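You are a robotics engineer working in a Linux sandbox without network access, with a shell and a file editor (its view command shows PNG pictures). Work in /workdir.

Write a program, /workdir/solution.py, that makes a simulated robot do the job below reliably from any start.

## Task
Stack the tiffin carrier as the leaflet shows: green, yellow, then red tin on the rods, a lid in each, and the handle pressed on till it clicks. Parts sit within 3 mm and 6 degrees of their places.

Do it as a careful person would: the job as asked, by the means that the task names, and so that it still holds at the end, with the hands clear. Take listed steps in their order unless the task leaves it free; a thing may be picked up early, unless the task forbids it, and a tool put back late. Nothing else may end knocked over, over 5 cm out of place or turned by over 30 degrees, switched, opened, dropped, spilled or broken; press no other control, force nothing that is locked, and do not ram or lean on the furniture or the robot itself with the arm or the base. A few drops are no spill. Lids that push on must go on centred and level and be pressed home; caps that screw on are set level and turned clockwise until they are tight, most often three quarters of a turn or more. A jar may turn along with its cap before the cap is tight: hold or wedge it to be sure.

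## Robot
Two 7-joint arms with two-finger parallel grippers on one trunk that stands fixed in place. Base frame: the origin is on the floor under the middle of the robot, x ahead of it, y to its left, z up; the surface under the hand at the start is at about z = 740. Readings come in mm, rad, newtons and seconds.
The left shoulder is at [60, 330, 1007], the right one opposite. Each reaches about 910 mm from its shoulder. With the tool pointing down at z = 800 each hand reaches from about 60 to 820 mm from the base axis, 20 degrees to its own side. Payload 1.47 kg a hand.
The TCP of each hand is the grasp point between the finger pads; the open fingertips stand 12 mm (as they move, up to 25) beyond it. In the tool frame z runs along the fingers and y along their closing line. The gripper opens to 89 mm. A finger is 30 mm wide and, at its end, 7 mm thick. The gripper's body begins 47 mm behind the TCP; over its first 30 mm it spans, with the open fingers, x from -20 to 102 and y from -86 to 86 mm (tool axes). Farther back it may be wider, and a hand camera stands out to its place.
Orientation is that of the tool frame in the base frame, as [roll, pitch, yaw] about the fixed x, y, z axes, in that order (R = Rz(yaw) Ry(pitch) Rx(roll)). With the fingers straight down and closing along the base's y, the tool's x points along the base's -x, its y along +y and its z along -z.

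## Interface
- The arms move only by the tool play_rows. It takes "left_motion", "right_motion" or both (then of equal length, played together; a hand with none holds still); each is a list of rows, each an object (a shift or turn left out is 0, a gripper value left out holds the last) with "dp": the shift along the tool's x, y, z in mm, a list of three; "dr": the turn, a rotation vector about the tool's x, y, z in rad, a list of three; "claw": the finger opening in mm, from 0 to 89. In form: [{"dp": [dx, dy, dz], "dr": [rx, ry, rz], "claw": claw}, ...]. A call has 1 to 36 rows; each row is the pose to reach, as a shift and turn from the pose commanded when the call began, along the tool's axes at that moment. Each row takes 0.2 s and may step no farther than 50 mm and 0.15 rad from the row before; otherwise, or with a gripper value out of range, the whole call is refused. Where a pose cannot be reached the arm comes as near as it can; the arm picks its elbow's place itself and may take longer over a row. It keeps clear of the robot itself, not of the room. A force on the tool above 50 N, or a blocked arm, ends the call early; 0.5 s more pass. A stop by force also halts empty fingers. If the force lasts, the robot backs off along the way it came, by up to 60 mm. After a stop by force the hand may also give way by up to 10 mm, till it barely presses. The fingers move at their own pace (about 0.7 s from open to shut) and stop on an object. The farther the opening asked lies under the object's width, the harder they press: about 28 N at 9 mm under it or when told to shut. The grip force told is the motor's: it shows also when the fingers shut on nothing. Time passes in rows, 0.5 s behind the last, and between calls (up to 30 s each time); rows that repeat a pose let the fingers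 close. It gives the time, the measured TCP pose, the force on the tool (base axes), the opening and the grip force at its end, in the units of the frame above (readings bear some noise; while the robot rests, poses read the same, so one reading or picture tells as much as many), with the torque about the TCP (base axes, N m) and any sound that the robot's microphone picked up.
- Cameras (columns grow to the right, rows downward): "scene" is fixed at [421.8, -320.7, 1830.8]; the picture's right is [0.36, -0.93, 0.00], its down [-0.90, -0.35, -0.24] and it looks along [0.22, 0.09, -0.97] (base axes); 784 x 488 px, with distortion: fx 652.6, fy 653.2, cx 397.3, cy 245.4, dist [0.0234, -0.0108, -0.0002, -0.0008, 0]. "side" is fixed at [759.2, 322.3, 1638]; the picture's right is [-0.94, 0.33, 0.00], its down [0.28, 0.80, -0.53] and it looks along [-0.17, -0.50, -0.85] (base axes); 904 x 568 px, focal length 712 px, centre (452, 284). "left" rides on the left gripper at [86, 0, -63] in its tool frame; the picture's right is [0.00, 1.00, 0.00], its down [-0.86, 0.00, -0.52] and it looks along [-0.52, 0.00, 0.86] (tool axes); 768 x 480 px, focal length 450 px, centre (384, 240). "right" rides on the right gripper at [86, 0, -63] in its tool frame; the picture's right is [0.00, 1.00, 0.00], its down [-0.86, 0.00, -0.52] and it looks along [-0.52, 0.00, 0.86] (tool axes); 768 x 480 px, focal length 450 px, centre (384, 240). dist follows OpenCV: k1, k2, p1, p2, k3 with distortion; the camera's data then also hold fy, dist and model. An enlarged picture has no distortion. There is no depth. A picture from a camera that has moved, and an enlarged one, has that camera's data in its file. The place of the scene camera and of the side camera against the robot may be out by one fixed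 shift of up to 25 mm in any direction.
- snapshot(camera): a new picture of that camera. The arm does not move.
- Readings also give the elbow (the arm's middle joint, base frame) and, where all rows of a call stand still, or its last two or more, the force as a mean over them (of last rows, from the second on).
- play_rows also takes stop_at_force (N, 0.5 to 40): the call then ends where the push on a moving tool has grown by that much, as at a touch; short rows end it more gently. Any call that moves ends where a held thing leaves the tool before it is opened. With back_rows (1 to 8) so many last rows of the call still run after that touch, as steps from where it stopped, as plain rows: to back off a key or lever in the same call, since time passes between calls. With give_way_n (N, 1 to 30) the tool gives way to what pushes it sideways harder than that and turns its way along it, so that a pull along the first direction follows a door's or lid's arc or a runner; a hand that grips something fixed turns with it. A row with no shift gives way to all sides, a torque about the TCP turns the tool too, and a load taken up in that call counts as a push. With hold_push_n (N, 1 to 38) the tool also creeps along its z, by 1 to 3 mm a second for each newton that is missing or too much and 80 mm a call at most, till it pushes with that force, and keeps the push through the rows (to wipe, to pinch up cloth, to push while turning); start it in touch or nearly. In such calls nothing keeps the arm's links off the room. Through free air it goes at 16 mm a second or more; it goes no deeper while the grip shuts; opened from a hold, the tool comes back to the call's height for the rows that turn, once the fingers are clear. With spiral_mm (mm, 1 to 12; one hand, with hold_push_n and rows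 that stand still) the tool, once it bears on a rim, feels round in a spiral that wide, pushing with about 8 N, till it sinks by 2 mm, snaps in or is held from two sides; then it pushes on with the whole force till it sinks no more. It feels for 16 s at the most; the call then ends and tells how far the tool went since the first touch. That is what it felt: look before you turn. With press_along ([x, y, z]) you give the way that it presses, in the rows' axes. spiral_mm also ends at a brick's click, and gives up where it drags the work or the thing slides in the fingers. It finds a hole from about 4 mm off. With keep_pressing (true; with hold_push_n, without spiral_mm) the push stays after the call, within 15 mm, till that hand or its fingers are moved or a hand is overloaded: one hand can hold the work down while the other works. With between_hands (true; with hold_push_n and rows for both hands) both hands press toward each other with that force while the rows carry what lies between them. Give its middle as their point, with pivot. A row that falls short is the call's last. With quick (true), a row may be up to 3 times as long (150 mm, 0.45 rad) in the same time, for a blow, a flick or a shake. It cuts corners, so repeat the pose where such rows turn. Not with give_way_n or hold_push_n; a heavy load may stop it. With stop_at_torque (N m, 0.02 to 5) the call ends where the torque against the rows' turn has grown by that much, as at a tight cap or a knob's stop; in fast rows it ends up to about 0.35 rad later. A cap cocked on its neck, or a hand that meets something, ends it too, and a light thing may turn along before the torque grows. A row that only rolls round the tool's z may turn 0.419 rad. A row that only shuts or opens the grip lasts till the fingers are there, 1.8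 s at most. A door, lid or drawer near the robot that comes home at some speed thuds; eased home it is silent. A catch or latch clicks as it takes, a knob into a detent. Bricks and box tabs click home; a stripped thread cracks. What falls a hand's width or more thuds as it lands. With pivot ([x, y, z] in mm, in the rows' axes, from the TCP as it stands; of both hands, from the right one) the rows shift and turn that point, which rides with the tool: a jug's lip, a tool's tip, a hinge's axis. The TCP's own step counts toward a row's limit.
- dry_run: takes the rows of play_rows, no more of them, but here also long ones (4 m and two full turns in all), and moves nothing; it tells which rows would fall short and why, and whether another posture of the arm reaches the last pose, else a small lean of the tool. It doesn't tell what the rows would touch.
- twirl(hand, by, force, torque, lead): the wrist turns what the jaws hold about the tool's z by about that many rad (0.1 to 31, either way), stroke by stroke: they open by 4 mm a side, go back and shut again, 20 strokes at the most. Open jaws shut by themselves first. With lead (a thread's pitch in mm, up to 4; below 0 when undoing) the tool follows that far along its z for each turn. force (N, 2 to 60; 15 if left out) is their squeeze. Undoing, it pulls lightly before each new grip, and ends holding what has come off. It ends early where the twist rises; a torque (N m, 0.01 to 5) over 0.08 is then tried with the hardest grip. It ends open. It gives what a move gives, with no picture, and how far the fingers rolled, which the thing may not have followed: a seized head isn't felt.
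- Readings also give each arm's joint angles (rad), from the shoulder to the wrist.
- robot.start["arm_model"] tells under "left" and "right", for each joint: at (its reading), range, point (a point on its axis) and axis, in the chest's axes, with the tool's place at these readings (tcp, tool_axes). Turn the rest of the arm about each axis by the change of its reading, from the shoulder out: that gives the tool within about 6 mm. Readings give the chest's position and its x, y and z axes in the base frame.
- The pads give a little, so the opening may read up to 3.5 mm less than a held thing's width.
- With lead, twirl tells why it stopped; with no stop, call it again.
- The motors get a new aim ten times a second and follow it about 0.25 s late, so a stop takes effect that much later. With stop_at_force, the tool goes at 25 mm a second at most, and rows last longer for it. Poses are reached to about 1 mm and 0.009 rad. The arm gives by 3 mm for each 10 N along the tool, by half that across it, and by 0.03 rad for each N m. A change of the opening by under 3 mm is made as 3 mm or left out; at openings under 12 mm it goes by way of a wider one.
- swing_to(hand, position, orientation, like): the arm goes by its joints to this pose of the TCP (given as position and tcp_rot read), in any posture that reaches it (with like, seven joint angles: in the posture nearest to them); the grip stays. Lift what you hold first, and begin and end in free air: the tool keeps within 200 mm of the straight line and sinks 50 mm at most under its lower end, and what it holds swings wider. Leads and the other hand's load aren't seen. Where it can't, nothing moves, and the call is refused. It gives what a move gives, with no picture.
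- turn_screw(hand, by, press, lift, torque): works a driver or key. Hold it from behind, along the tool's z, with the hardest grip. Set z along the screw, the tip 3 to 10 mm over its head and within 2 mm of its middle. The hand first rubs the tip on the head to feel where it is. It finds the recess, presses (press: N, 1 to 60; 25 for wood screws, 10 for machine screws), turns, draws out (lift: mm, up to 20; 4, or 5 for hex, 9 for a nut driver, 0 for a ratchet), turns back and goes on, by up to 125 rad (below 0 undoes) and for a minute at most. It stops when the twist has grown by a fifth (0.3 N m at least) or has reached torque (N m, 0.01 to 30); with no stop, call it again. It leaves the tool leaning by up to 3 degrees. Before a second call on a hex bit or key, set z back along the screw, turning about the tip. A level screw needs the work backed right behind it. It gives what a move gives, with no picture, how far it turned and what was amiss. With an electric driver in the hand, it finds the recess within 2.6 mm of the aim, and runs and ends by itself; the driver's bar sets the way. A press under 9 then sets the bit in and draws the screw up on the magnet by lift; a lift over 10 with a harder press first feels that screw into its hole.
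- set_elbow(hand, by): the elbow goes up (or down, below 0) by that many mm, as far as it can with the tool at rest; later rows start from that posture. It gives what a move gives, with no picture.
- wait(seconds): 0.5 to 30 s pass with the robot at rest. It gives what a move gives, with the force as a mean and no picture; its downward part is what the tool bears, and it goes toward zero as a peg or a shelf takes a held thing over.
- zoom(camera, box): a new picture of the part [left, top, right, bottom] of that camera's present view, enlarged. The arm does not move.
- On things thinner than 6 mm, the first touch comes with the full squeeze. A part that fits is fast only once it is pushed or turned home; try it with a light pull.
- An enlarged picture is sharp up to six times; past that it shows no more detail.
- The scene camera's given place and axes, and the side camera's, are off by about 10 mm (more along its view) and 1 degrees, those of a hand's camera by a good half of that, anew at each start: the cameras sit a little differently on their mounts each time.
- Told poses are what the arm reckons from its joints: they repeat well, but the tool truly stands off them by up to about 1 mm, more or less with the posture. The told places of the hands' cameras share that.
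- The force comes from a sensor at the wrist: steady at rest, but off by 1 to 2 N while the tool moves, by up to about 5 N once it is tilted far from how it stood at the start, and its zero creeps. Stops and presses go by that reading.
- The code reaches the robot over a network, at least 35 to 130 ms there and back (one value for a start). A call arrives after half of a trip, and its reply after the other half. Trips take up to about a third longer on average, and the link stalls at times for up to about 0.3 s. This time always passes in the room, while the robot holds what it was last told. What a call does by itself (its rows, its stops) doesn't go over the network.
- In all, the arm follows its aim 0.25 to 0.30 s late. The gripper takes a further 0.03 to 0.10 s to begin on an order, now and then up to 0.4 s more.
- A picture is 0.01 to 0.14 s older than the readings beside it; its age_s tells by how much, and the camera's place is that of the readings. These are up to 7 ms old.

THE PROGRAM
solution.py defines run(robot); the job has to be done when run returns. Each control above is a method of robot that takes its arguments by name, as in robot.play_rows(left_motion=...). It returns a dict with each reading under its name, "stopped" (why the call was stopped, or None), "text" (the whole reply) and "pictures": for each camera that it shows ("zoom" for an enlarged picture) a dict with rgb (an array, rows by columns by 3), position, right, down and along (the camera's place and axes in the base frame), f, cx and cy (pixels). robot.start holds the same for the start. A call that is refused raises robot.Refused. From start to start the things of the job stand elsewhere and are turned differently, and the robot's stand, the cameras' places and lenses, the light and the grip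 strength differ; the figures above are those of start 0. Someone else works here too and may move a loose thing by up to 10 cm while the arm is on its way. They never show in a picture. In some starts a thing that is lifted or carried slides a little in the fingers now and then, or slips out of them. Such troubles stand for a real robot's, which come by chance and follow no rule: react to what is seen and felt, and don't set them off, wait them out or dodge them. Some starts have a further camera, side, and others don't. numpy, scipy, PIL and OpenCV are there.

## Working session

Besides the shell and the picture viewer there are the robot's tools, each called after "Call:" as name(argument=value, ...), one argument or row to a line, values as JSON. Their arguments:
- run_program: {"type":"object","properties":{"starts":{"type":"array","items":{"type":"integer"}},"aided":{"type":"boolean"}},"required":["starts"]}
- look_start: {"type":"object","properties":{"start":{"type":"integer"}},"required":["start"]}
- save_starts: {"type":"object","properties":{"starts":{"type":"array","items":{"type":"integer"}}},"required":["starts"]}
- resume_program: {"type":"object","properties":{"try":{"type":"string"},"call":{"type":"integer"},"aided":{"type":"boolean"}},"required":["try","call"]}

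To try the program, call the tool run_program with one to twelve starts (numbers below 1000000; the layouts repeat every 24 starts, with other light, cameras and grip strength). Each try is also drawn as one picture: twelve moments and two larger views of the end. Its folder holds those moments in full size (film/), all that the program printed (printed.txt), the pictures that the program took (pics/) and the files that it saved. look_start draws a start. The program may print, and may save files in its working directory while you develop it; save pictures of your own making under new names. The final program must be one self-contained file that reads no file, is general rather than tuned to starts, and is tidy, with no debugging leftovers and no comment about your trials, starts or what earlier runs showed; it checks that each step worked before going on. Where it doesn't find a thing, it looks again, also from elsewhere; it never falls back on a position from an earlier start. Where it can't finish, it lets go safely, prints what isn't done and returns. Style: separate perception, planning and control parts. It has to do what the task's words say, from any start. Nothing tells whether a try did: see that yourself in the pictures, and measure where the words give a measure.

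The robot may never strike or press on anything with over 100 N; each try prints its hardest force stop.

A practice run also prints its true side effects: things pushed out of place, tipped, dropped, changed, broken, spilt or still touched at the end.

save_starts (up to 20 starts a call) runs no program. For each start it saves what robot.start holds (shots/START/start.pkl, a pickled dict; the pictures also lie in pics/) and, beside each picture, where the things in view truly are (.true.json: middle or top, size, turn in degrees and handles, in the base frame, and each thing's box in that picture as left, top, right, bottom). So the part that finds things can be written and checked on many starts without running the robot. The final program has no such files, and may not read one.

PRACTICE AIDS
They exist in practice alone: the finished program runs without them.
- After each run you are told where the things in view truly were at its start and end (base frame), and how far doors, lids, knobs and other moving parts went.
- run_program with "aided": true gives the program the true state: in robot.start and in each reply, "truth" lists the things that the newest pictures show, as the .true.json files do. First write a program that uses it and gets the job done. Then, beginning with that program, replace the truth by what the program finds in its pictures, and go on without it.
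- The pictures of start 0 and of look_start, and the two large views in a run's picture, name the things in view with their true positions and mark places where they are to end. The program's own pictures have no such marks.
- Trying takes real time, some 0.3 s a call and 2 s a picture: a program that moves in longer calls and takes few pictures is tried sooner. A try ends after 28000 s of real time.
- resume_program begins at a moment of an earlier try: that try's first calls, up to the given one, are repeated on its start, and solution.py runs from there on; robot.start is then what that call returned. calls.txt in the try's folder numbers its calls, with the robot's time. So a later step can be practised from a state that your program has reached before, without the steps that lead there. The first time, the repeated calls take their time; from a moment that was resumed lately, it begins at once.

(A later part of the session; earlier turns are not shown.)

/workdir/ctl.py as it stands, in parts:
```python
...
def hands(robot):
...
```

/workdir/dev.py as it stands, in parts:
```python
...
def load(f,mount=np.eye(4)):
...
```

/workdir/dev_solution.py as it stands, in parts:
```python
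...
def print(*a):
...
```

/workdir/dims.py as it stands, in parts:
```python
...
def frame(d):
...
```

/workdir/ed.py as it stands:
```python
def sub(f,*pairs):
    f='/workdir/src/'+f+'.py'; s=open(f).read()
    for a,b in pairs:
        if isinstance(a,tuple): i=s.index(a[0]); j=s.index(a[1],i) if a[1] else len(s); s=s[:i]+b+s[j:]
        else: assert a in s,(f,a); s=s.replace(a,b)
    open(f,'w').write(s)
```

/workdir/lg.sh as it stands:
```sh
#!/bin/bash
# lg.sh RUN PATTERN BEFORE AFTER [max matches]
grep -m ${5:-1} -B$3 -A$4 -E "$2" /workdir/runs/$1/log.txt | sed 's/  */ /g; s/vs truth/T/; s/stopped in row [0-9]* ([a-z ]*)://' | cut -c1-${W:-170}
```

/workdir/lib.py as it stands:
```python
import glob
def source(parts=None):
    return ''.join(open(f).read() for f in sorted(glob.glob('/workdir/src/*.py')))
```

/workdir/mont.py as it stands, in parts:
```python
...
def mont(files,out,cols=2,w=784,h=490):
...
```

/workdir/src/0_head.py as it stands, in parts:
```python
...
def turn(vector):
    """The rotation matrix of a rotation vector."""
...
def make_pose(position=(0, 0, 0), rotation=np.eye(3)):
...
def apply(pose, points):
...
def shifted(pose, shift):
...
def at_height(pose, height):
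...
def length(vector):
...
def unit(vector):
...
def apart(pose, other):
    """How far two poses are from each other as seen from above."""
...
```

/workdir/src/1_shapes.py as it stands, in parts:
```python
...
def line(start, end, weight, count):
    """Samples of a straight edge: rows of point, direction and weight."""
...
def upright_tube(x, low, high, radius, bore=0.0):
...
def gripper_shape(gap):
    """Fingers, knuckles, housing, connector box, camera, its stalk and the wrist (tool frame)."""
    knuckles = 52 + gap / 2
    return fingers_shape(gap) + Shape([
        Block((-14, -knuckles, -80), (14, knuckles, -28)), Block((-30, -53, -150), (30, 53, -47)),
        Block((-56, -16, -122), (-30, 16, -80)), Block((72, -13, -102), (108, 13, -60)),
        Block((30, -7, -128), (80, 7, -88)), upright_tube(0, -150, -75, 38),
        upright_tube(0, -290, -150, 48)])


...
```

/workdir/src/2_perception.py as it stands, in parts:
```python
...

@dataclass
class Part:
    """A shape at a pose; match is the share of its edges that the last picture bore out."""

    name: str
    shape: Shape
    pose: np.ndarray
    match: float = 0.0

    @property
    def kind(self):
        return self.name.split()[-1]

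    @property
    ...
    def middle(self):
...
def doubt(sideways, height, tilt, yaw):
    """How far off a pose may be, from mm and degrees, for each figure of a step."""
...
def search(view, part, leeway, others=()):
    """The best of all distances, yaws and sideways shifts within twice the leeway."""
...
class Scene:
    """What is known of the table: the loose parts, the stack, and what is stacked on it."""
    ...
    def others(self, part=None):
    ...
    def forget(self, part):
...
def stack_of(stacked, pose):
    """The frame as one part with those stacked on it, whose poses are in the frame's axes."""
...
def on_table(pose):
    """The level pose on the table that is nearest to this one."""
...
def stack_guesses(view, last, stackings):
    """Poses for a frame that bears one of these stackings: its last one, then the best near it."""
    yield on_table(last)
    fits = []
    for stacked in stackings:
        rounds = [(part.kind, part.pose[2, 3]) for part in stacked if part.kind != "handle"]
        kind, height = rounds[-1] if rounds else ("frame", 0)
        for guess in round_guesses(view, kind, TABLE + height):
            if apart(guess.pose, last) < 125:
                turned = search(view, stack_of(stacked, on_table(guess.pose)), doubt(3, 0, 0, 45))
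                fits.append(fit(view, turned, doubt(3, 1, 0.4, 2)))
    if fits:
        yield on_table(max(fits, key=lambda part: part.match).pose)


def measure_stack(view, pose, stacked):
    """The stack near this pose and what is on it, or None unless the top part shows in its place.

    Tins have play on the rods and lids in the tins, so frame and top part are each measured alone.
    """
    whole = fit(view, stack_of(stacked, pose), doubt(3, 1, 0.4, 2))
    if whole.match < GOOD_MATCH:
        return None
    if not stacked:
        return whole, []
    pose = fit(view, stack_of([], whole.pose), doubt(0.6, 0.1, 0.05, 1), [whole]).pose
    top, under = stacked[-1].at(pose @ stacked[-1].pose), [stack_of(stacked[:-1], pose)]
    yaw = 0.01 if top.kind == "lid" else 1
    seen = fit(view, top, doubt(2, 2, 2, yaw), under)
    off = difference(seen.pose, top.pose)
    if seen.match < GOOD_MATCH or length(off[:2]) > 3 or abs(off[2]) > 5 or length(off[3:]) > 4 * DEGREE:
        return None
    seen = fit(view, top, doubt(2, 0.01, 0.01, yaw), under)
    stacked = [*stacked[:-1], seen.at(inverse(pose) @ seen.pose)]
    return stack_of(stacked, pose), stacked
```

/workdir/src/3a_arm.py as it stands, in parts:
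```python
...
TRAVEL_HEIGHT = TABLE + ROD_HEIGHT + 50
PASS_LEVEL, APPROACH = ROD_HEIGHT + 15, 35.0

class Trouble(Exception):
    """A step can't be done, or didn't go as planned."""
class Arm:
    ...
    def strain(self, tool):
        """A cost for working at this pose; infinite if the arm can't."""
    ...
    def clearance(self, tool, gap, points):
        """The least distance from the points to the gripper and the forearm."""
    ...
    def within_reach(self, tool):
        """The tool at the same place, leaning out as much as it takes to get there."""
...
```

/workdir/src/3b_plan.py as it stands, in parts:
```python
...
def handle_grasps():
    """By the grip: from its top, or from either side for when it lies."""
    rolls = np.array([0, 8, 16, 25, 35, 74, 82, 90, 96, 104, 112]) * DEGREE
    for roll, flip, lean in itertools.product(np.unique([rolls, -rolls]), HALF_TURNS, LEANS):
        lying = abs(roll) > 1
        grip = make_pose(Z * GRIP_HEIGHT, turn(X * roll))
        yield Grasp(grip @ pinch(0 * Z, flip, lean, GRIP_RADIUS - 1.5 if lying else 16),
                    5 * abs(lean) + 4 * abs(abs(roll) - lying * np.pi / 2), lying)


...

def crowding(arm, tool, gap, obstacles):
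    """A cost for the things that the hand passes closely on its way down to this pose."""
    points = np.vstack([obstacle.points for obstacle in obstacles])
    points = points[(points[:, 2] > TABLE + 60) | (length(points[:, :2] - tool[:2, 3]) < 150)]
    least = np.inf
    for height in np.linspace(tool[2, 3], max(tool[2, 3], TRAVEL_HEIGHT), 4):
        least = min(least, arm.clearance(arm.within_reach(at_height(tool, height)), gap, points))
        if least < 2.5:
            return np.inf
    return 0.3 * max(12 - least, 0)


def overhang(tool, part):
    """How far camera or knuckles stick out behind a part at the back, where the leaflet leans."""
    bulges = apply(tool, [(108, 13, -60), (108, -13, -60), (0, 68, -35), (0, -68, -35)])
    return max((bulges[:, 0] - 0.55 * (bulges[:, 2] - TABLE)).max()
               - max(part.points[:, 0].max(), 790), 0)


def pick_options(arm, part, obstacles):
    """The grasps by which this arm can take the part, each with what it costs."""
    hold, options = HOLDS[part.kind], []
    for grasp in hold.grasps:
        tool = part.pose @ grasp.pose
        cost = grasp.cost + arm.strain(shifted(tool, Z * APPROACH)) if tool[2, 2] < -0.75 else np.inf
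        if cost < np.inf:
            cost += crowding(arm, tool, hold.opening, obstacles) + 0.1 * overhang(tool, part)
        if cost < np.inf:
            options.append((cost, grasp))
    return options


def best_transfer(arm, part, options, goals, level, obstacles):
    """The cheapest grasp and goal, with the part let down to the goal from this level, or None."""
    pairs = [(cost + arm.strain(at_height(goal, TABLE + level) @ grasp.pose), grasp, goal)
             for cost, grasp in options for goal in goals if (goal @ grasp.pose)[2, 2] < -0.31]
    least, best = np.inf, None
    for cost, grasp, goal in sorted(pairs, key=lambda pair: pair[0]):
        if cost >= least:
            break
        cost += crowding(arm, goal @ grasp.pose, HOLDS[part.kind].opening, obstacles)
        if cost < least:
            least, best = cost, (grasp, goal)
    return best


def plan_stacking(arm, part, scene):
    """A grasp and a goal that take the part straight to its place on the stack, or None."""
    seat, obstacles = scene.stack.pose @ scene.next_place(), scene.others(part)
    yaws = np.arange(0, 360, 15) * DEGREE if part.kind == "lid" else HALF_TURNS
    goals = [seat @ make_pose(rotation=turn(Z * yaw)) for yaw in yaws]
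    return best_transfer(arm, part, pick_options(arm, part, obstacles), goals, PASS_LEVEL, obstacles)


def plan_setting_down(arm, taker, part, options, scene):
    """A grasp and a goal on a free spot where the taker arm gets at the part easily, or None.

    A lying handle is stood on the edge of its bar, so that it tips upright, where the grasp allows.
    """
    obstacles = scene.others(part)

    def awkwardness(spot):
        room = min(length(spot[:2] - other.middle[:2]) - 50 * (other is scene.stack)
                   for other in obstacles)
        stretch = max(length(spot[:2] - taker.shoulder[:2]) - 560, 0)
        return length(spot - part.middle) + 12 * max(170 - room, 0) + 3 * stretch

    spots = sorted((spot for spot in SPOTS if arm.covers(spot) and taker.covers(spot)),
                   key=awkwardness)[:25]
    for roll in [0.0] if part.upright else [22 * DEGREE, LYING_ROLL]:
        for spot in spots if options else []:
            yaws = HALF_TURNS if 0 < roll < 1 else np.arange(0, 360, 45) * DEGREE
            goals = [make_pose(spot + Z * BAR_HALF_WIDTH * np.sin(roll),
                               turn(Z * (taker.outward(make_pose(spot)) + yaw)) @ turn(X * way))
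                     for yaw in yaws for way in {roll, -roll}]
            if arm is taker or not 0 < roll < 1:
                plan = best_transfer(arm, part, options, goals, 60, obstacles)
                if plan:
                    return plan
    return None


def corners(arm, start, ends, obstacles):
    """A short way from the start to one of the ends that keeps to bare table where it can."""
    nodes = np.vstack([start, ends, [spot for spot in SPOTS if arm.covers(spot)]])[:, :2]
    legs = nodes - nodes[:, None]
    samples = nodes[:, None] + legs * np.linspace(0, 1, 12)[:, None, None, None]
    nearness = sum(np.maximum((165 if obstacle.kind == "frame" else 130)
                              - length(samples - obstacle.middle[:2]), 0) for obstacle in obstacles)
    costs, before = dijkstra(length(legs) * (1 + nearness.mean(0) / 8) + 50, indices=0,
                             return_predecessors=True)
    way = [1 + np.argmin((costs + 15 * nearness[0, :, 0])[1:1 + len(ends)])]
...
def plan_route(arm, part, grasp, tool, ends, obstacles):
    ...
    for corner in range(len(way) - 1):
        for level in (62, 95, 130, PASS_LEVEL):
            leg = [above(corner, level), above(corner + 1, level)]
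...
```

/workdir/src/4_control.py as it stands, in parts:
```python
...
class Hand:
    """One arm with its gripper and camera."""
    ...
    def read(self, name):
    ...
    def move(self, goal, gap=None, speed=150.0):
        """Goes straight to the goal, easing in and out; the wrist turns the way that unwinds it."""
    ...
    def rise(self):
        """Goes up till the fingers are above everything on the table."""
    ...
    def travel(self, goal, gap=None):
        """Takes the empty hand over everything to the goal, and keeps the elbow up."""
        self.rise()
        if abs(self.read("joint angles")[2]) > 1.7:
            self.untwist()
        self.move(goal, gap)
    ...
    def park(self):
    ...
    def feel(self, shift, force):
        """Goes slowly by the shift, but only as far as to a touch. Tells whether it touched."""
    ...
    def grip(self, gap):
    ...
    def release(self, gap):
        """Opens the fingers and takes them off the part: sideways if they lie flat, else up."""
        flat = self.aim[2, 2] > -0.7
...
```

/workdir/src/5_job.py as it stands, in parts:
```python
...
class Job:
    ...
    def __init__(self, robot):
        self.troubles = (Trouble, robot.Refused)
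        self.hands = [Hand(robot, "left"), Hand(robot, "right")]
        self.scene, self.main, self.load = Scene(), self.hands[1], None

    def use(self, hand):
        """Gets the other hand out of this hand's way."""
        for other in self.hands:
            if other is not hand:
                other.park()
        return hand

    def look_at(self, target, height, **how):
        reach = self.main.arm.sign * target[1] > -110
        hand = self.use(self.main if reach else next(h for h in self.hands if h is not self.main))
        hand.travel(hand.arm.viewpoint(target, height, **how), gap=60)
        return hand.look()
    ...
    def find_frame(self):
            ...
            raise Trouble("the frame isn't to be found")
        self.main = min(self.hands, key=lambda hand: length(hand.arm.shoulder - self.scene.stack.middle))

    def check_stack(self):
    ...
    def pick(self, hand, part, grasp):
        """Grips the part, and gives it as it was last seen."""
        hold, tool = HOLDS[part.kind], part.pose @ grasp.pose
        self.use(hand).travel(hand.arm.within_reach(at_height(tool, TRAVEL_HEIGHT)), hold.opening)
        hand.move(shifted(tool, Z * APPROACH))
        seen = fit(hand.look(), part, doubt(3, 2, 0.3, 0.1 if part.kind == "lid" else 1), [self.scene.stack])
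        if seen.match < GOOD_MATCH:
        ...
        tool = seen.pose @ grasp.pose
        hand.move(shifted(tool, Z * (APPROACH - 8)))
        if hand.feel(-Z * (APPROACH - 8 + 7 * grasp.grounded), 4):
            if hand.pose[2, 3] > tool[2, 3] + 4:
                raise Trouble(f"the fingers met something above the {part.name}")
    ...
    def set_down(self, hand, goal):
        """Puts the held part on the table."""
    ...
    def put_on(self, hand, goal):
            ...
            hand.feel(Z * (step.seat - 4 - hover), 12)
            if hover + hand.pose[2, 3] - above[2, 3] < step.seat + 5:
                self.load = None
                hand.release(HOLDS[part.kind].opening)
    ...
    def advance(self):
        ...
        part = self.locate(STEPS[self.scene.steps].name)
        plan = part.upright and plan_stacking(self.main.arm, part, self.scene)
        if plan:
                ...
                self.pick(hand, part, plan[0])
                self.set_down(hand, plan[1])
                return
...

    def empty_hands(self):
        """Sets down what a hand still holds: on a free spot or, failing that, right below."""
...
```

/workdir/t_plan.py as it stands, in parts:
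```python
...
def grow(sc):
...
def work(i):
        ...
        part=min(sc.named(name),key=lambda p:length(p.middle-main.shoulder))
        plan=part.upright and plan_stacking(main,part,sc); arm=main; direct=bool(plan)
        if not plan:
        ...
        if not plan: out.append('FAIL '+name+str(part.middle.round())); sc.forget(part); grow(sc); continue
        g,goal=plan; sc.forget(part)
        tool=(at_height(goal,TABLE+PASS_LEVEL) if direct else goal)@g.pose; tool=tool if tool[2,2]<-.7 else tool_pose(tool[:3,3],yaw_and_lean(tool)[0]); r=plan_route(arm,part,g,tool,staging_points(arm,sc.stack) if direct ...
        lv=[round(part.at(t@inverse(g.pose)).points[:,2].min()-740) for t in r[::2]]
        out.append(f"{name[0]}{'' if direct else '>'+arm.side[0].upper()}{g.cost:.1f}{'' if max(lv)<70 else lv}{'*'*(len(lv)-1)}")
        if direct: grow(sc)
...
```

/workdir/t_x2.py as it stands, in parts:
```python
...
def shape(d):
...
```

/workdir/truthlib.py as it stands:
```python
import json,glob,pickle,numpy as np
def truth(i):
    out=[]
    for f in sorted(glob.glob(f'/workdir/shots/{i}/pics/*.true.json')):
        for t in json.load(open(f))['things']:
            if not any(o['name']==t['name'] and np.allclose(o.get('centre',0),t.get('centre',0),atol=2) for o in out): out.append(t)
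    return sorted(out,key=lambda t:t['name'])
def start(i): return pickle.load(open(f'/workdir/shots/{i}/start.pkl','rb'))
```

```bash
cd /workdir && W=190 ./lg.sh 017_start14 "doesn't go on" 32 0 | sed 's/ q \[[^]]*\]//'; W=220 ./lg.sh 017_start7 "forearm leant" 6 0
```

```text
LOOK 049_pick 
 FIT pick handle 0.90 moved [-0.7 -0.2 1. -0. -0.2 0.1] T [-0.8 0.8 -0.1] yaw -0.2 tilt 0.3/0
 449.7 r pick.move [607.1, -318.4, 815.7] F [-0.6, 0.6, -0.2] gap 24.0 
 452.3 r pick.feel [607.5, -318.0, 788.9] F [-0.3, 0.7, -0.1] gap 24.0 
 453.3 r pick.grip [607.5, -318.0, 789.1] F [-0.8, 0.6, 0.2] gap 15.6 
 455.0 r put_on.carry.move [607.2, -318.7, 851.8] F [-0.4, 0.7, -1.6] gap 15.6 
 456.6 r put_on.carry.move [579.5, -236.9, 851.1] F [-0.1, 0.7, -1.0] gap 15.6 
 458.6 r put_on.move [579.2, -237.0, 978.1] F [-0.5, 0.5, -1.0] gap 15.6 
 460.9 r put_on.move [580.2, -70.3, 977.9] F [-0.4, 0.6, -1.1] gap 15.6 
LOOK 050_line_up 
 FIT line_up handle 0.84 moved [-1.1 -0.5 1.2 -0.5 1. -0.2] T [-0.6 0.3 1.1] yaw -0.2 tilt 1.5/1
 FIT line_up frame 0.64 moved [ 0.5 -1.2 0.3 -0.2 -0.2 -0.4] T [ 0.6 0.3 -0.4] yaw 0.3 tilt 0.6/0
 462.6 r put_on.line_up.move [579.8, -70.8, 976.6] F [-0.4, 0.6, -0.9] gap 15.6 
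 463.8 r put_on.feel [579.9, -71.1, 967.5] F [-0.4, 0.7, -0.9] gap 15.6 
LOOK 051_line_up 
 FIT line_up handle 0.83 moved [-1.1 -0.4 0.4 -0.6 0.1 0.1] T [-0.8 -0.4 -0.1] yaw 0.6 tilt 1.1/1
 FIT line_up frame 0.62 moved [ 0.2 -1.3 0.4 -0.2 -0.2 -0.2] T [ 0.3 0.2 -0.3] yaw 0.5 tilt 0.6/0
 465.5 r put_on.line_up.move [581.1, -71.6, 969.5] F [-0.3, 0.7, -1.0] gap 15.6 
 467.5 r put_on.feel [580.9, -71.6, 960.4] F [-1.8, -0.6, 0.4] gap 15.6  TOUCH 
 468.9 r put_on.move [581.0, -71.2, 971.5] F [-0.3, 0.5, -1.3] gap 15.6 
LOOK 052_line_up 
 FIT line_up handle 0.84 moved [-1.1 -0.4 1.5 -0.7 0.7 -0. ] T [-0. -0.3 1. ] yaw 0.4 tilt 1.5/1
 FIT line_up frame 0.60 moved [ 0.2 -1.1 0.4 -0.2 -0.2 -0.5] T [ 0.4 0.4 -0.3] yaw 0.2 tilt 0.6/0
 470.5 r put_on.line_up.move [580.5, -71.5, 968.1] F [-0.4, 0.5, -1.0] gap 15.6 
 472.6 r put_on.feel [580.2, -71.8, 959.5] F [-1.3, 0.3, -0.1] gap 15.6  TOUCH 
 473.9 r put_on.move [581.0, -71.3, 971.3] F [0.0, 0.6, -1.0] gap 15.6 
LOOK 053_line_up 
 FIT line_up handle 0.84 moved [-1. -0.7 0.4 -0.6 0. 0.1] T [-0.8 -0.7 0.7] yaw 0.4 tilt 0.7/1
 FIT line_up frame 0.63 moved [ 0.3 -1.3 0.5 -0.2 -0.2 -0.2] T [ 0.4 0.2 -0.3] yaw 0.4 tilt 0.6/0
 475.6 r put_on.line_up.move [581.2, -71.4, 969.7] F [-0.1, 0.7, -0.9] gap 15.6 
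 477.7 r put_on.feel [580.4, -71.3, 959.9] F [-1.8, -0.5, 0.3] gap 15.6  TOUCH 
 479.1 r put_on.move [581.5, -70.8, 972.2] F [-0.2, 0.6, -1.3] gap 15.6 
Trying again, since the handle doesn't go on.
 195.3 l park.travel.move [299.9, 369.7, 1019.4] F [0.2, -0.2, 0.1] gap 60.0 q [-0.2,-0.8,0.0,2.6,0.0,1.4,-0.2] 
 200.8 r pick.travel.move [728.1, 123.7, 963.3] F [-0.3, 0.1, -0.2] gap 32.0 q [0.5,0.8,0.2,1.1,-0.3,0.6,0.2] 
 203.0 r pick.move [728.2, 123.6, 808.5] F [-0.2, 0.5, -0.3] gap 32.0 q [0.5,1.1,0.1,1.1,-0.3,0.3,0.3] 
LOOK 022_pick 
 FIT pick lid 0.93 moved [-2.6 1.8 0.1 0. 0. 0. ] T [-1.9 1.8 0.7] yaw 0.0 tilt 0.1/0
 204.5 r pick.move [725.9, 125.0, 800.4] F [-0.1, 0.6, -0.3] gap 32.0 q [0.5,1.1,0.1,1.1,-0.3,0.3,0.3] 
 207.6 r pick.feel [730.3, 129.3, 783.7] F [-0.2, 0.5, -0.2] gap 32.0 q [0.5,1.1,0.1,1.1,-0.3,0.3,0.3] ['the right forearm leant on something, up to 24 N']
```

```bash
cd /workdir && cat sv.py dev.py | head -60; ls runs/017_start3/film | head -20; python sv.py 2 640 017_start3/046 017_start3/047
```

```text
from dev import *
ims=[]
for a in sys.argv[3:]:
    for f in sorted(glob.glob(f'runs/{a}*.pkl')):
        v=load(f); P=[]
        try: F=pickle.load(open(f[:-3]+'fit','rb'))
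        except OSError: F=[]
        for name,pose,m,n,prior in F:
            k=name.split()[-1]; sh=SHAPES.get(k)
            if k=='frame': sh=min((stack_of([Part(t.name,SHAPES[t.name.split()[-1]],make_pose(Z*t.seat)) for t in STEPS[:i]],pose).shape for i in range(8)),key=lambda s:abs(len(s.edges)-n))
            P.append(Part(name,sh,pose,m))
        ims.append(draw(v,P,P if 'line_up' in f else ()))
show(ims,int(sys.argv[1]),int(sys.argv[2]))
import sys,glob,pickle,time,json
sys.path.insert(0,'/workdir')
import lib
exec(lib.source())
np.set_printoptions(precision=2,suppress=True,linewidth=200)
cv2.setNumThreads(1)
def load(f,mount=np.eye(4)):
    q=pickle.load(open(f,'rb'))
    if 'read' in q:
        r,s=q['read'],q['cam']; q['side']=s; q['tool']=make_pose(r[s+'_position'],Rotation.from_euler('xyz',r[s+'_tcp_rot']).as_matrix()); q['gap']=r[s+'_finger_gap']
    v=View(q['pic'],q.get('mount',mount),q['tool'],q['gap']); v.q=q; v.file=f; return v
KIND={'tin lid':'lid','tiffin frame':'frame','tiffin handle':'handle'}
MID={'tin':24,'lid':8.3,'frame':87,'handle':24}
def nearest_truth(p,T):
    c=apply(p.pose,[0,0,MID[p.kind]])
    T=[t for t in T if KIND.get(t['name'],'tin')==p.kind]
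    if not T: return None,np.full(3,999.),0
    t=min(T,key=lambda t:length(c-t['centre']))
    dy=0 if p.kind=='lid' else (bearing(p.pose[:3,0])/DEGREE-t['yaw']+90)%180-90
    return t,c-t['centre'],dy
def draw(v,parts,others=(),zoom=None,text=''):
    im=np.clip(v.rgb[:,:,::-1],0,255).astype(np.uint8).copy(); M=np.array([[1.,0,0],[0,1,0]])
    if zoom is not None:
        uv=v.project(visible_edges(v,zoom,())[0]); c=(uv.min(0)+uv.max(0))/2; s=min(np.array([730,450])/np.ptp(uv,axis=0)); M=np.array([[s,0,384-s*c[0]],[0,s,240-s*c[1]]])
        im=cv2.warpAffine(im,M,(768,480),flags=cv2.INTER_CUBIC)
    for p in parts:
        P,D,W=visible_edges(v,p,[o for o in others if o is not p])
        if not len(P): continue
        sc=np.median(v.focal/apply(inverse(v.camera),P)[:,2])
        f=v.nearest_edges(P,D,max(.8,.35*sc))[2]; uv=v.project(P)@M[:,:2].T+M[:,2]
        for u,w,k in zip(uv,W,f): cv2.circle(im,tuple(np.round(u*16).astype(int)),24 if w==1 else 12,(0,255,0) if k>.5 else (0,0,255),-1,cv2.LINE_AA,4)
        cv2.putText(im,f'{p.name} {p.match:.2f}',tuple(uv.mean(0).astype(int)),0,.7,(255,255,0),2)
    cv2.putText(im,'/'.join(v.file.split('/')[-2:])[:-4]+' '+text,(5,470),0,.7,(0,255,255),2)
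    return im
def show(ims,cols=3,w=640):
    from mont import mont
    mont(ims,'/workdir/pics/m.png',cols,w,int(w*.625))
def ld(f,M={}):
    if not M: M.update(pickle.load(open('/workdir/fmounts.pkl','rb')))
    v=load(f); return load(f,M[f.rsplit('/',1)[0],v.q['side']])
00_0s.png
01_36s.png
02_65s.png
03_107s.png
04_137s.png
05_176s.png
06_224s.png
07_283s.png
08_357s.png
09_499s.png
10_625s.png
11_738s.png
```

View /workdir/pics/m.png

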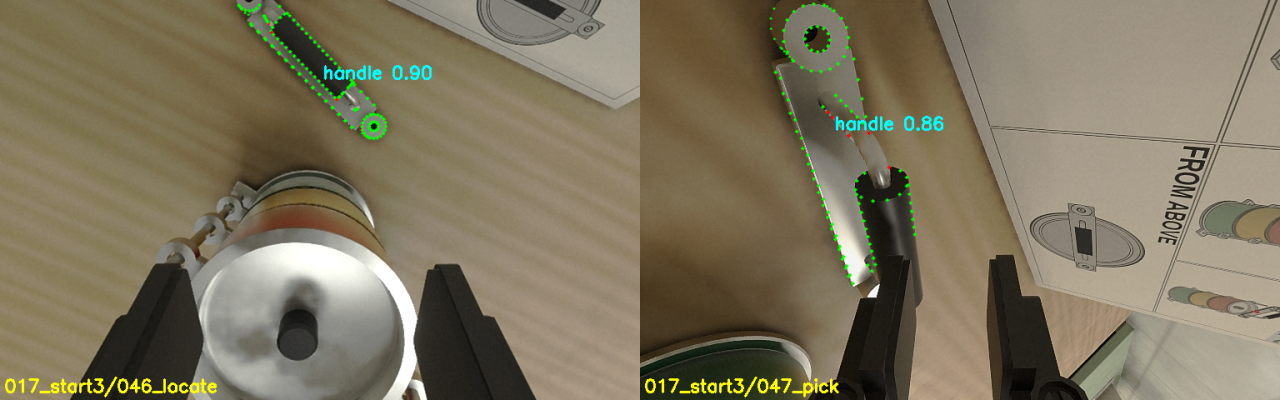

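```bash
cd /workdir && cat > drops.sh <<'EOF'
#!/bin/bash
for f in runs/$1_*/log.txt; do awk -v f=${f#runs/} '/^PICK/{p=$5" "$6; n=0} /^  +[0-9]/{n++; last=$0} /left the fingers|Trying.*held thing left/{sub(/\/log.txt/,"",f); print f, p, n, last}' $f; done | sed 's/  */ /g; s/ q \[[^]]*\]//; s/ F \[[^]]*\]//; s/(\(right\|left\) hand): the held.*measured one//' | cut -c1-170
EOF
chmod +x drops.sh; ./drops.sh 017; W=200 ./lg.sh 017_start4 "didn't arrive" 12 3 | sed 's/ q \[[^]]*\]//'
```

```text
017_start0 lid [747. 8 190.0 r put_on.carry.move [596.0, 2.8, 833.0] gap 0.0 stopped in row 8  
017_start0 red tin 7 256.3 r put_on.carry.move [697.8, -460.9, 854.9] gap 0.0 stopped in row 13  
017_start10 lid [713. 8 207.2 l set_down.carry.move [602.9, 145.0, 829.3] gap 0.0 stopped in row 5  
017_start10 lid [665. 8 364.8 l set_down.carry.move [493.5, 112.3, 829.3] gap 0.0 stopped in row 7  
017_start10 lid [553. 8 406.6 r put_on.carry.move [552.3, 128.9, 826.3] gap 0.0 stopped in row 5  
017_start13 lid [557. 8 299.6 l set_down.carry.move [460.6, 165.7, 830.1] gap 0.0 stopped in row 6  
017_start13 lid [506. 7 337.7 l set_down.carry.move [504.8, 212.7, 830.5] gap 0.0 stopped in row 5  
017_start13 handle [ 9 452.7 r set_down.move [605.3, -319.6, 811.7] gap 0.0 stopped in row 14  
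017_start13 handle [ 8 485.5 r set_down.carry.move [604.1, -280.5, 832.6] gap 0.0 stopped in row 5  
017_start13 handle [ 7 549.4 r put_on.carry.move [560.2, -259.9, 851.3] gap 0.0 stopped in row 5  
017_start3 lid [ 12 118.6 r put_on.feel [710.4, -35.3, 869.0] gap 0.0 stopped in row 26  
017_start3 lid [711. 11 242.1 r put_on.move [561.3, 44.1, 950.5] gap 0.0 stopped in row 6  ['heard: thud']
017_start4 lid [599. 7 272.2 l set_down.carry.move [599.2, 185.7, 831.5] gap 12.5 
017_start4 lid [599. 8 272.6 l travel.rise.move [599.1, 185.8, 831.3] gap 0.0 stopped in row 1  
017_start4 lid [599. 8 308.4 l set_down.carry.move [564.9, 149.1, 830.7] gap 0.0 stopped in row 4  
017_start4 lid [594. 7 342.8 l set_down.carry.move [593.4, 182.7, 830.7] gap 0.0 stopped in row 5  
017_start7 handle [751. 9 458.6 l set_down.carry.move [711.9, -68.4, 832.7] gap 0.0 stopped in row 5  
017_start8 lid [ 9 129.2 r put_on.move [626.1, -232.2, 954.3] gap 0.0 stopped in row 7  ['heard: thud']
017_start8 lid [427. 12 394.8 r put_on.feel [623.9, -67.3, 955.1] gap 0.0 stopped in row 4  
017_start8 handle [ 8 453.7 r set_down.carry.move [611.7, -357.6, 856.5] gap 0.0 stopped in row 8  
PICK step 5 left lid [599. 185. 741.] cost 0.0
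 261.5 l pick.travel.move [599.2, 185.2, 964.9] F [0.1, -0.3, 0.2] gap 32.0 
 263.7 l pick.move [599.3, 185.3, 805.1] F [0.6, 0.0, 0.2] gap 32.0 
LOOK 032_pick 
 FIT pick lid 0.89 moved [-0.1 0.1 -0.5 0.1 -0.1 -0. ] T [0.1 1.5 0.7] yaw 0.0 tilt 0.2/0
 265.1 l pick.move [599.5, 185.0, 797.0] F [0.3, 0.1, 0.1] gap 32.0 
 268.1 l pick.feel [599.4, 185.5, 767.8] F [0.2, 0.3, 0.0] gap 32.0  TOUCH 
 269.3 l pick.move [599.5, 185.4, 768.9] F [0.2, 0.0, -0.3] gap 32.0 
 270.6 l pick.grip [599.5, 185.4, 768.9] F [0.3, -0.1, -0.3] gap 17.6 
 272.2 l set_down.carry.move [599.2, 185.7, 831.5] F [0.2, 0.4, -0.4] gap 12.5 
Trying again, since the part left the fingers.
 272.6 l travel.rise.move [599.1, 185.8, 831.3] F [0.1, 0.2, -0.4] gap 0.0  the held thing left the tool; the commanded pose is now the measured one 
Trying again, since the left hand didn't arrive:  the held thing left the tool; the commanded pose is now the measured one.
 274.7 l travel.rise.move [598.5, 186.0, 963.9] F [0.6, 0.3, -0.1] gap 0.0 
 278.1 l park.travel.move [300.1, 370.2, 1020.1] F [0.0, -0.2, -0.2] gap 0.0 
 281.9 r look_at.travel.move [659.8, -183.8, 1059.1] F [0.2, -0.3, 0.5] gap 60.0 
```

```bash
cd /workdir && cat > e1.py <<'EOF'
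from ed import sub
sub('1_shapes',('''        upright_tube(0, -290, -150, 48)])''','''        upright_tube(0, -200, -150, 48), upright_tube(0, -350, -200, 125)])'''),
('camera, its stalk and the wrist (tool frame)','camera, its stalk and room for the wrist'))
sub('2_perception',(('''            if apart(guess.pose, last) < 125:''','''    if fits:'''),'''            for yaw in np.arange(0, 180, 30) * DEGREE if apart(guess.pose, last) < 125 else []:
                stack = stack_of(stacked, on_table(make_pose(guess.pose[:3, 3], turn(Z * yaw))))
                fits.append(fit(view, search(view, stack, doubt(3, 0, 0, 8)), doubt(3, 1, 0.4, 2)))
'''),
(('''    pose = fit(view, stack_of([], whole.pose)''','''    top, under ='''),'''    frame = fit(view, stack_of([], whole.pose), doubt(0.6, 0.1, 0.05, 1), [whole])
    if frame.match < GOOD_MATCH:
        return None
    pose = frame.pose
'''))
sub('3b_plan',('35, 74, 82, 90, 96, 104, 112]','35, 82, 90, 96, 104, 110]'),
('''def crowding(arm, tool, gap, obstacles):
    """A cost for the things that the hand passes closely on its way down to this pose."""
''','''def backed_off(tool, distance):
    """The tool moved off what lies between its fingers: along their pads, and as steeply as can be."""
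    return shifted(tool, distance * unit(Z - tool[2, 1] * tool[:3, 1]))


def crowding(arm, tool, gap, obstacles):
    """A cost for the things that the hand passes closely on its way down to this pose."""
'''),
(('''    least = np.inf
    for height in np.linspace''','''def overhang'''),'''    least, near = arm.clearance(tool, gap, points), backed_off(tool, APPROACH)
    for height in np.linspace(near[2, 3], max(near[2, 3], TRAVEL_HEIGHT), 4):
        least = min(least, arm.clearance(arm.within_reach(at_height(near, height)), gap, points))
        if least < 2.5:
            return np.inf
    return 0.3 * max(12 - least, 0)


'''),
('arm.strain(shifted(tool, Z * APPROACH))','arm.strain(backed_off(tool, APPROACH))'),
('''@dataclass
class Hold:''','''@dataclass
class Transfer:
    """An arm's taking a part by a grasp to a goal, which is on the stack or on the table."""

    arm: Arm
    grasp: Grasp
    goal: np.ndarray
    cost: float
    stacks: bool


@dataclass
class Hold:'''),
(('def best_transfer(','def plan_stacking'),'''def best_transfer(arm, part, options, goals, obstacles, stacks=False):
    """The transfer by the cheapest pair of grasp and goal, or None."""
    height = TABLE + (PASS_LEVEL if stacks else CARRY_LEVEL)
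    pairs = [(cost + arm.strain(at_height(goal, height) @ grasp.pose), grasp, goal)
             for cost, grasp in options for goal in goals if (goal @ grasp.pose)[2, 2] < -0.31]
    least, best = np.inf, None
    for cost, grasp, goal in sorted(pairs, key=lambda pair: pair[0]):
        if cost >= least:
            break
        cost += crowding(arm, goal @ grasp.pose, HOLDS[part.kind].opening, obstacles)
        if cost < least:
            least, best = cost, Transfer(arm, grasp, goal, cost, stacks)
    return best


'''),
('goals, PASS_LEVEL, obstacles)','goals, obstacles, stacks=True)'),('goals, 60, obstacles)','goals, obstacles)'),
('for level in (62, 95','for level in (CARRY_LEVEL, 95'),
('''def corners(''','''def plan_transfer(main, helper, part, scene):
    """The part's next move: onto the stack if that is easy, else to where it is easier to take."""
    direct = plan_stacking(main, part, scene) if part.upright else None
    if direct and direct.cost < DETOUR_COST:
        return direct
    plans = [direct] + [
        plan_setting_down(arm, main, part, pick_options(arm, part, scene.others(part)), scene)
        for arm in (main, helper)]
    if not any(plans):
        raise Trouble(f"the {part.name} can't be taken where it lies")

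    def total_cost(plan):
        moves_left = 0 if plan.stacks else 1 if part.at(plan.goal).upright else 2
        return plan.cost + DETOUR_COST * moves_left

    return min(filter(None, plans), key=total_cost)


def corners('''))
sub('3a_arm',('PASS_LEVEL, APPROACH = ROD_HEIGHT + 15, 35.0','CARRY_LEVEL, PASS_LEVEL, APPROACH = 62.0, ROD_HEIGHT + 15, 35.0\nDETOUR_COST = 3.5'))
sub('4_control',(('''        """Opens the fingers and takes them off''','''        self.rise()

    def press'''),'''        """Opens the fingers and takes them off the part; wider and farther if they lie flat."""
        flat = self.aim[2, 2] > -0.7
        self.grip(gap + 6 * flat)
        self.move(self.arm.within_reach(backed_off(self.aim, APPROACH + 15 * flat)), speed=60)
'''))
sub('5_job',('''        self.use(hand).travel(hand.arm.within_reach(at_height(tool, TRAVEL_HEIGHT)), hold.opening)
        hand.move(shifted(tool, Z * APPROACH))
''','''        near = backed_off(tool, APPROACH)
        above = at_height(near, max(near[2, 3], TRAVEL_HEIGHT))
        self.use(hand).travel(hand.arm.within_reach(above), hold.opening)
        hand.move(near)
'''),
('''        hand.move(shifted(tool, Z * (APPROACH - 8)))
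        if hand.feel(-Z * (APPROACH - 8 + 7 * grasp.grounded), 4):
            if hand.pose[2, 3] > tool[2, 3] + 4:''','''        hand.move(backed_off(tool, APPROACH - 8))
        if hand.feel(backed_off(tool, -7 * grasp.grounded)[:3, 3] - hand.aim[:3, 3], 4):
            if hand.pose[2, 3] > tool[2, 3] + 7:'''),
('''            if hover + hand.pose[2, 3] - above[2, 3] < step.seat + 5:
''','''            seated = above[2, 3] + step.seat + 5 - hover
            if hand.pose[2, 3] > seated:
                hand.press(8, spiral_mm=4)
                hand.feel(Z * (seated - 9 - hand.pose[2, 3]), 12)
            if hand.pose[2, 3] < seated:
'''),
(('''        plan = part.upright and plan_stacking''','''    def empty_hands'''),'''        plan = plan_transfer(self.main.arm, self.helper.arm, part, self.scene)
        hand = self.main if plan.arm is self.main.arm else self.helper
        self.pick(hand, part, plan.grasp)
        (self.put_on if plan.stacks else self.set_down)(hand, plan.goal)

'''),
('self.set_down(hand, plan[1])','self.set_down(hand, plan.goal)'),
('''        self.hands = [Hand(robot, "left"), Hand(robot, "right")]
        self.scene, self.main, self.load = Scene(), self.hands[1], None
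''','''        self.main, self.helper = self.hands = Hand(robot, "right"), Hand(robot, "left")
        self.scene, self.load = Scene(), None
'''),
('''        for other in self.hands:
            if other is not hand:
                other.park()
''','''        (self.helper if hand is self.main else self.main).park()
'''),
('''        reach = self.main.arm.sign * target[1] > -110
        hand = self.use(self.main if reach else next(h for h in self.hands if h is not self.main))
''','''        hand = self.use(self.main if self.main.arm.sign * target[1] > -110 else self.helper)
'''),
('''        self.main = min(self.hands, key=lambda hand: length(hand.arm.shoulder - self.scene.stack.middle))
''','''        self.main, self.helper = sorted(
            self.hands, key=lambda hand: length(hand.arm.shoulder - self.scene.stack.middle))
'''))
s=open('t_plan.py').read()
i=s.index('        plan=part.upright'); j=s.index('        g,goal=plan')
s=s[:i]+'''        try: plan=plan_transfer(*arms,part,sc)
        except Trouble: out.append('FAIL '+name+str(part.middle.round())); sc.forget(part); grow(sc); continue
        arm,direct,total=plan.arm,plan.stacks,plan.cost; plan=plan.grasp,plan.goal
'''+s[j:].replace('{g.cost:.1f}','{g.cost:.1f}/{total:.0f}')
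open('t_plan.py','w').write(s)
EOF
python e1.py && time python t_plan.py | sed 's/0.0\/0//g'
```

```text
0 r True g l y l0.5/1 r2.3/2 l1.0/1 h>R h 2s
1 r True g0.0/1 l y0.0/1 l r0.0/1 l>L l h0.6/1 3s
2 r True g l y l>L l r0.0/1 l2.4/2 h>R0.0/1 h[95] 3s
3 r True g l>R l>R l>R l>R l>R l>R l>R l>R l>R l>R l>R l>R l>R l>R l>R 13s
4 r True g l y l0.5/1 r l>L l FAIL handle[ 788. -153.  754.] 3s
5 r True g l1.0/4 y l1.7/3 r l>L l h0.5/1 3s
6 r True g l y l1.0/1* r l>L l h>R0.0/1 h 3s
7 r True g0.0/1 l y0.0/1 l>L l r l>L1.7/2 l h>L2.4/3* h>R0.0/1 h 4s
8 r True g l y l1.7/3 r l>L l h>R2.7/4* h>R3.7/4 h 3s
9 r True g0.0/1 l y l1.7/3 r l>L l h>R3.7/4 h 3s
10 r True g l y l>L* l r l>L l h>R3.7/4* h 3s
11 r True g l y l1.0/1 r l>L l h>R1.0/2 h 3s
12 r True g[95] l y0.0/1 l>L l r[95] l1.7/2 h>R0.0/1* h[95] 3s
13 r True g l y l1.7/3 r l>L l h>R h 3s
14 r True g l y l>L1.7/2* l r l>L l h>R1.0/1* h>R2.3/2 h 4s
15 r True g l y l>L l r l>L l h>R0.5/1[95, 62]* h 4s
16 r True g l y l>L l r l>L0.5/1 l h 3s
17 r True g l y l>L l r[95] l>L l h>R3.7/4* h[95] 3s
18 r True g l y l1.0/1 r l>L3.1/3* l h>R3.7/4 h 3s
19 r True g l y0.0/1 l1.7/3 r l>L0.5/1 l h1.6/3[127, 62]* 2s
20 r True g l y l>L l r l>L[62, 95]* l h>R0.5/1 h 3s
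21 r True g[95] l0.5/1 y>L y0.0/1 l1.7/3[127] r[95] l>L l h>R h 3s
22 r True g l y l>L0.5/1 l r[95] l>L l h>R h 3s
23 r True g0.0/1 l y l0.5/1 r l>L0.5/1 l h>R3.7/4* h[95] 3s
real	0m45.672s
user	1m21.102s
sys	0m0.726s
```

```bash
cd /workdir && ls shots | head -30 | tr '\n' ' '; cat > t_arm.py <<'EOF'
from dev import *
def fk(st,side,q=None):
    m=st['arm_model'][side]; q=st[side+'_joint angles'] if q is None else q
    T=make_pose(st['chest position'],np.array(st['chest axes']).T); out=[]
    for j,a in zip(m['joints'],q):
        p,ax=np.array(j['point']),np.array(j['axis']); out.append((apply(T,p),T[:3,:3]@ax))
        T=T@make_pose(p,turn(ax*(a-j['at'])))@make_pose(-p)
    return out,apply(T,m['tcp'])
if __name__=='__main__':
  ims=[]
  for s in sorted(glob.glob('shots/*/start.pkl'))[:24]:
    st=pickle.load(open(s,'rb'))
    for cam in ('side','scene'):
        if cam not in st['pictures']: continue
        p=st['pictures'][cam]; R=np.array([p['right'],p['down'],p['along']])
        def pr(P): c=(np.atleast_2d(P)-p['position'])@R.T; return c[:,:2]/c[:,2:]*p['f']+[p['cx'],p['cy']]
        for side in ('left','right'):
            J,tcp=fk(st,side); w=J[5][0]; c=pr(w)[0]; H,W=p['rgb'].shape[:2]
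            if not(130<c[0]<W-130 and 110<c[1]<H-110): continue
            ray=unit(w-p['position']); 
            M=np.array([[1.5,0,256-1.5*c[0]],[0,1.5,240-1.5*c[1]]]); im=cv2.warpAffine(p['rgb'][:,:,::-1].copy(),M,(512,480))
            def L(a,b,col): u=pr(np.array([a,b]))@M[:,:2].T+M[:,2]; cv2.line(im,tuple(u[0].astype(int)),tuple(u[1].astype(int)),col,1,cv2.LINE_AA); cv2.circle(im,tuple(u[1].astype(int)),3,col,-1)
            for k in (-100,-50,50,100): L(w,w+k*J[5][1],(0,0,255) if k>0 else (255,0,0))
            L(w,w-200*J[4][1],(0,160,0)); L(tcp,tcp-247*J[6][1],(0,160,160))
            ims.append((abs(ray@J[4][1])+abs(ray@J[5][1]),im))
  ims=[i for _,i in sorted(ims,key=lambda t:t[0])]; print(len(ims), J)
  from mont import mont
  mont(ims[:6],'/workdir/pics/m.png',3,512,480)
EOF
python t_arm.py
```

```text
0 1 10 11 12 13 14 15 16 17 18 19 2 20 21 22 23 3 4 5 6 7 8 9 Traceback (most recent call last):
  File "/workdir/t_arm.py", line 18, in <module>
    J,tcp=fk(st,side); w=J[5][0]; c=pr(w)[0]; H,W=p['rgb'].shape[:2]
          ~~^^^^^^^^^
  File "/workdir/t_arm.py", line 5, in fk
    for j,a in zip(m['joints'],q):
                   ~^^^^^^^^^^
KeyError: 'joints'
```

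View /workdir/pics/m.png

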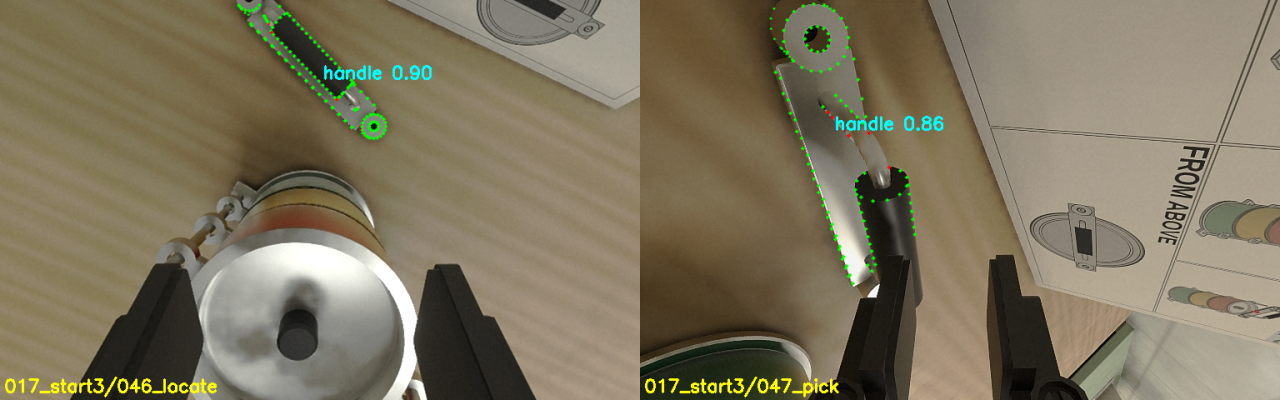

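```bash
cd /workdir && python -c "
import pickle; st=pickle.load(open('shots/0/start.pkl','rb')); print(st['arm_model']['right'])"
```

```text
{'at': [1.22924, -0.49218, -0.98419, 2.14815, -0.42185, 1.3076, -2.718], 'range': [[-3.05433, 3.05433], [-2.02458, 2.05949], [-3.05433, 3.05433], [-0.05236, 3.15905], [-3.05433, 3.05433], [-1.65806, 3.10669], [-3.05433, 3.05433]], 'point': [[60.0, -330.0, 0.0], [60.0, -330.0, 0.0], [13.6, -460.5, 258.2], [63.4, -451.0, 271.9], [394.9, -337.1, 250.6], [394.9, -337.1, 250.6], [464.2, -306.2, 153.4]], 'axis': [[0.0, 0.0, 1.0], [-0.9423, 0.3349, 0.0], [-0.1583, -0.4453, 0.8813], [-0.2758, 0.8769, 0.3936], [0.8808, 0.3945, -0.2618], [-0.4092, 0.9124, -0.0017], [-0.0009, -0.0022, -1.0]], 'slides': [False, False, False, False, False, False, False], 'tcp': [464.0, -306.6, 3.6], 'tool_axes': [[-1.0, 0.002, 0.0009], [0.002, 1.0, -0.0022], [-0.0009, -0.0022, -1.0]]}
```

```bash
cd /workdir && python - <<'EOF'
s=open('t_arm.py').read()
s=s.replace("for j,a in zip(m['joints'],q):","for i,a in enumerate(q):\n        j={k:m[k][i] for k in ('point','axis','at')}")
open('t_arm.py','w').write(s)
EOF
python t_arm.py | cut -c1-20
```

```text
17 [(array([  60.13,
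```

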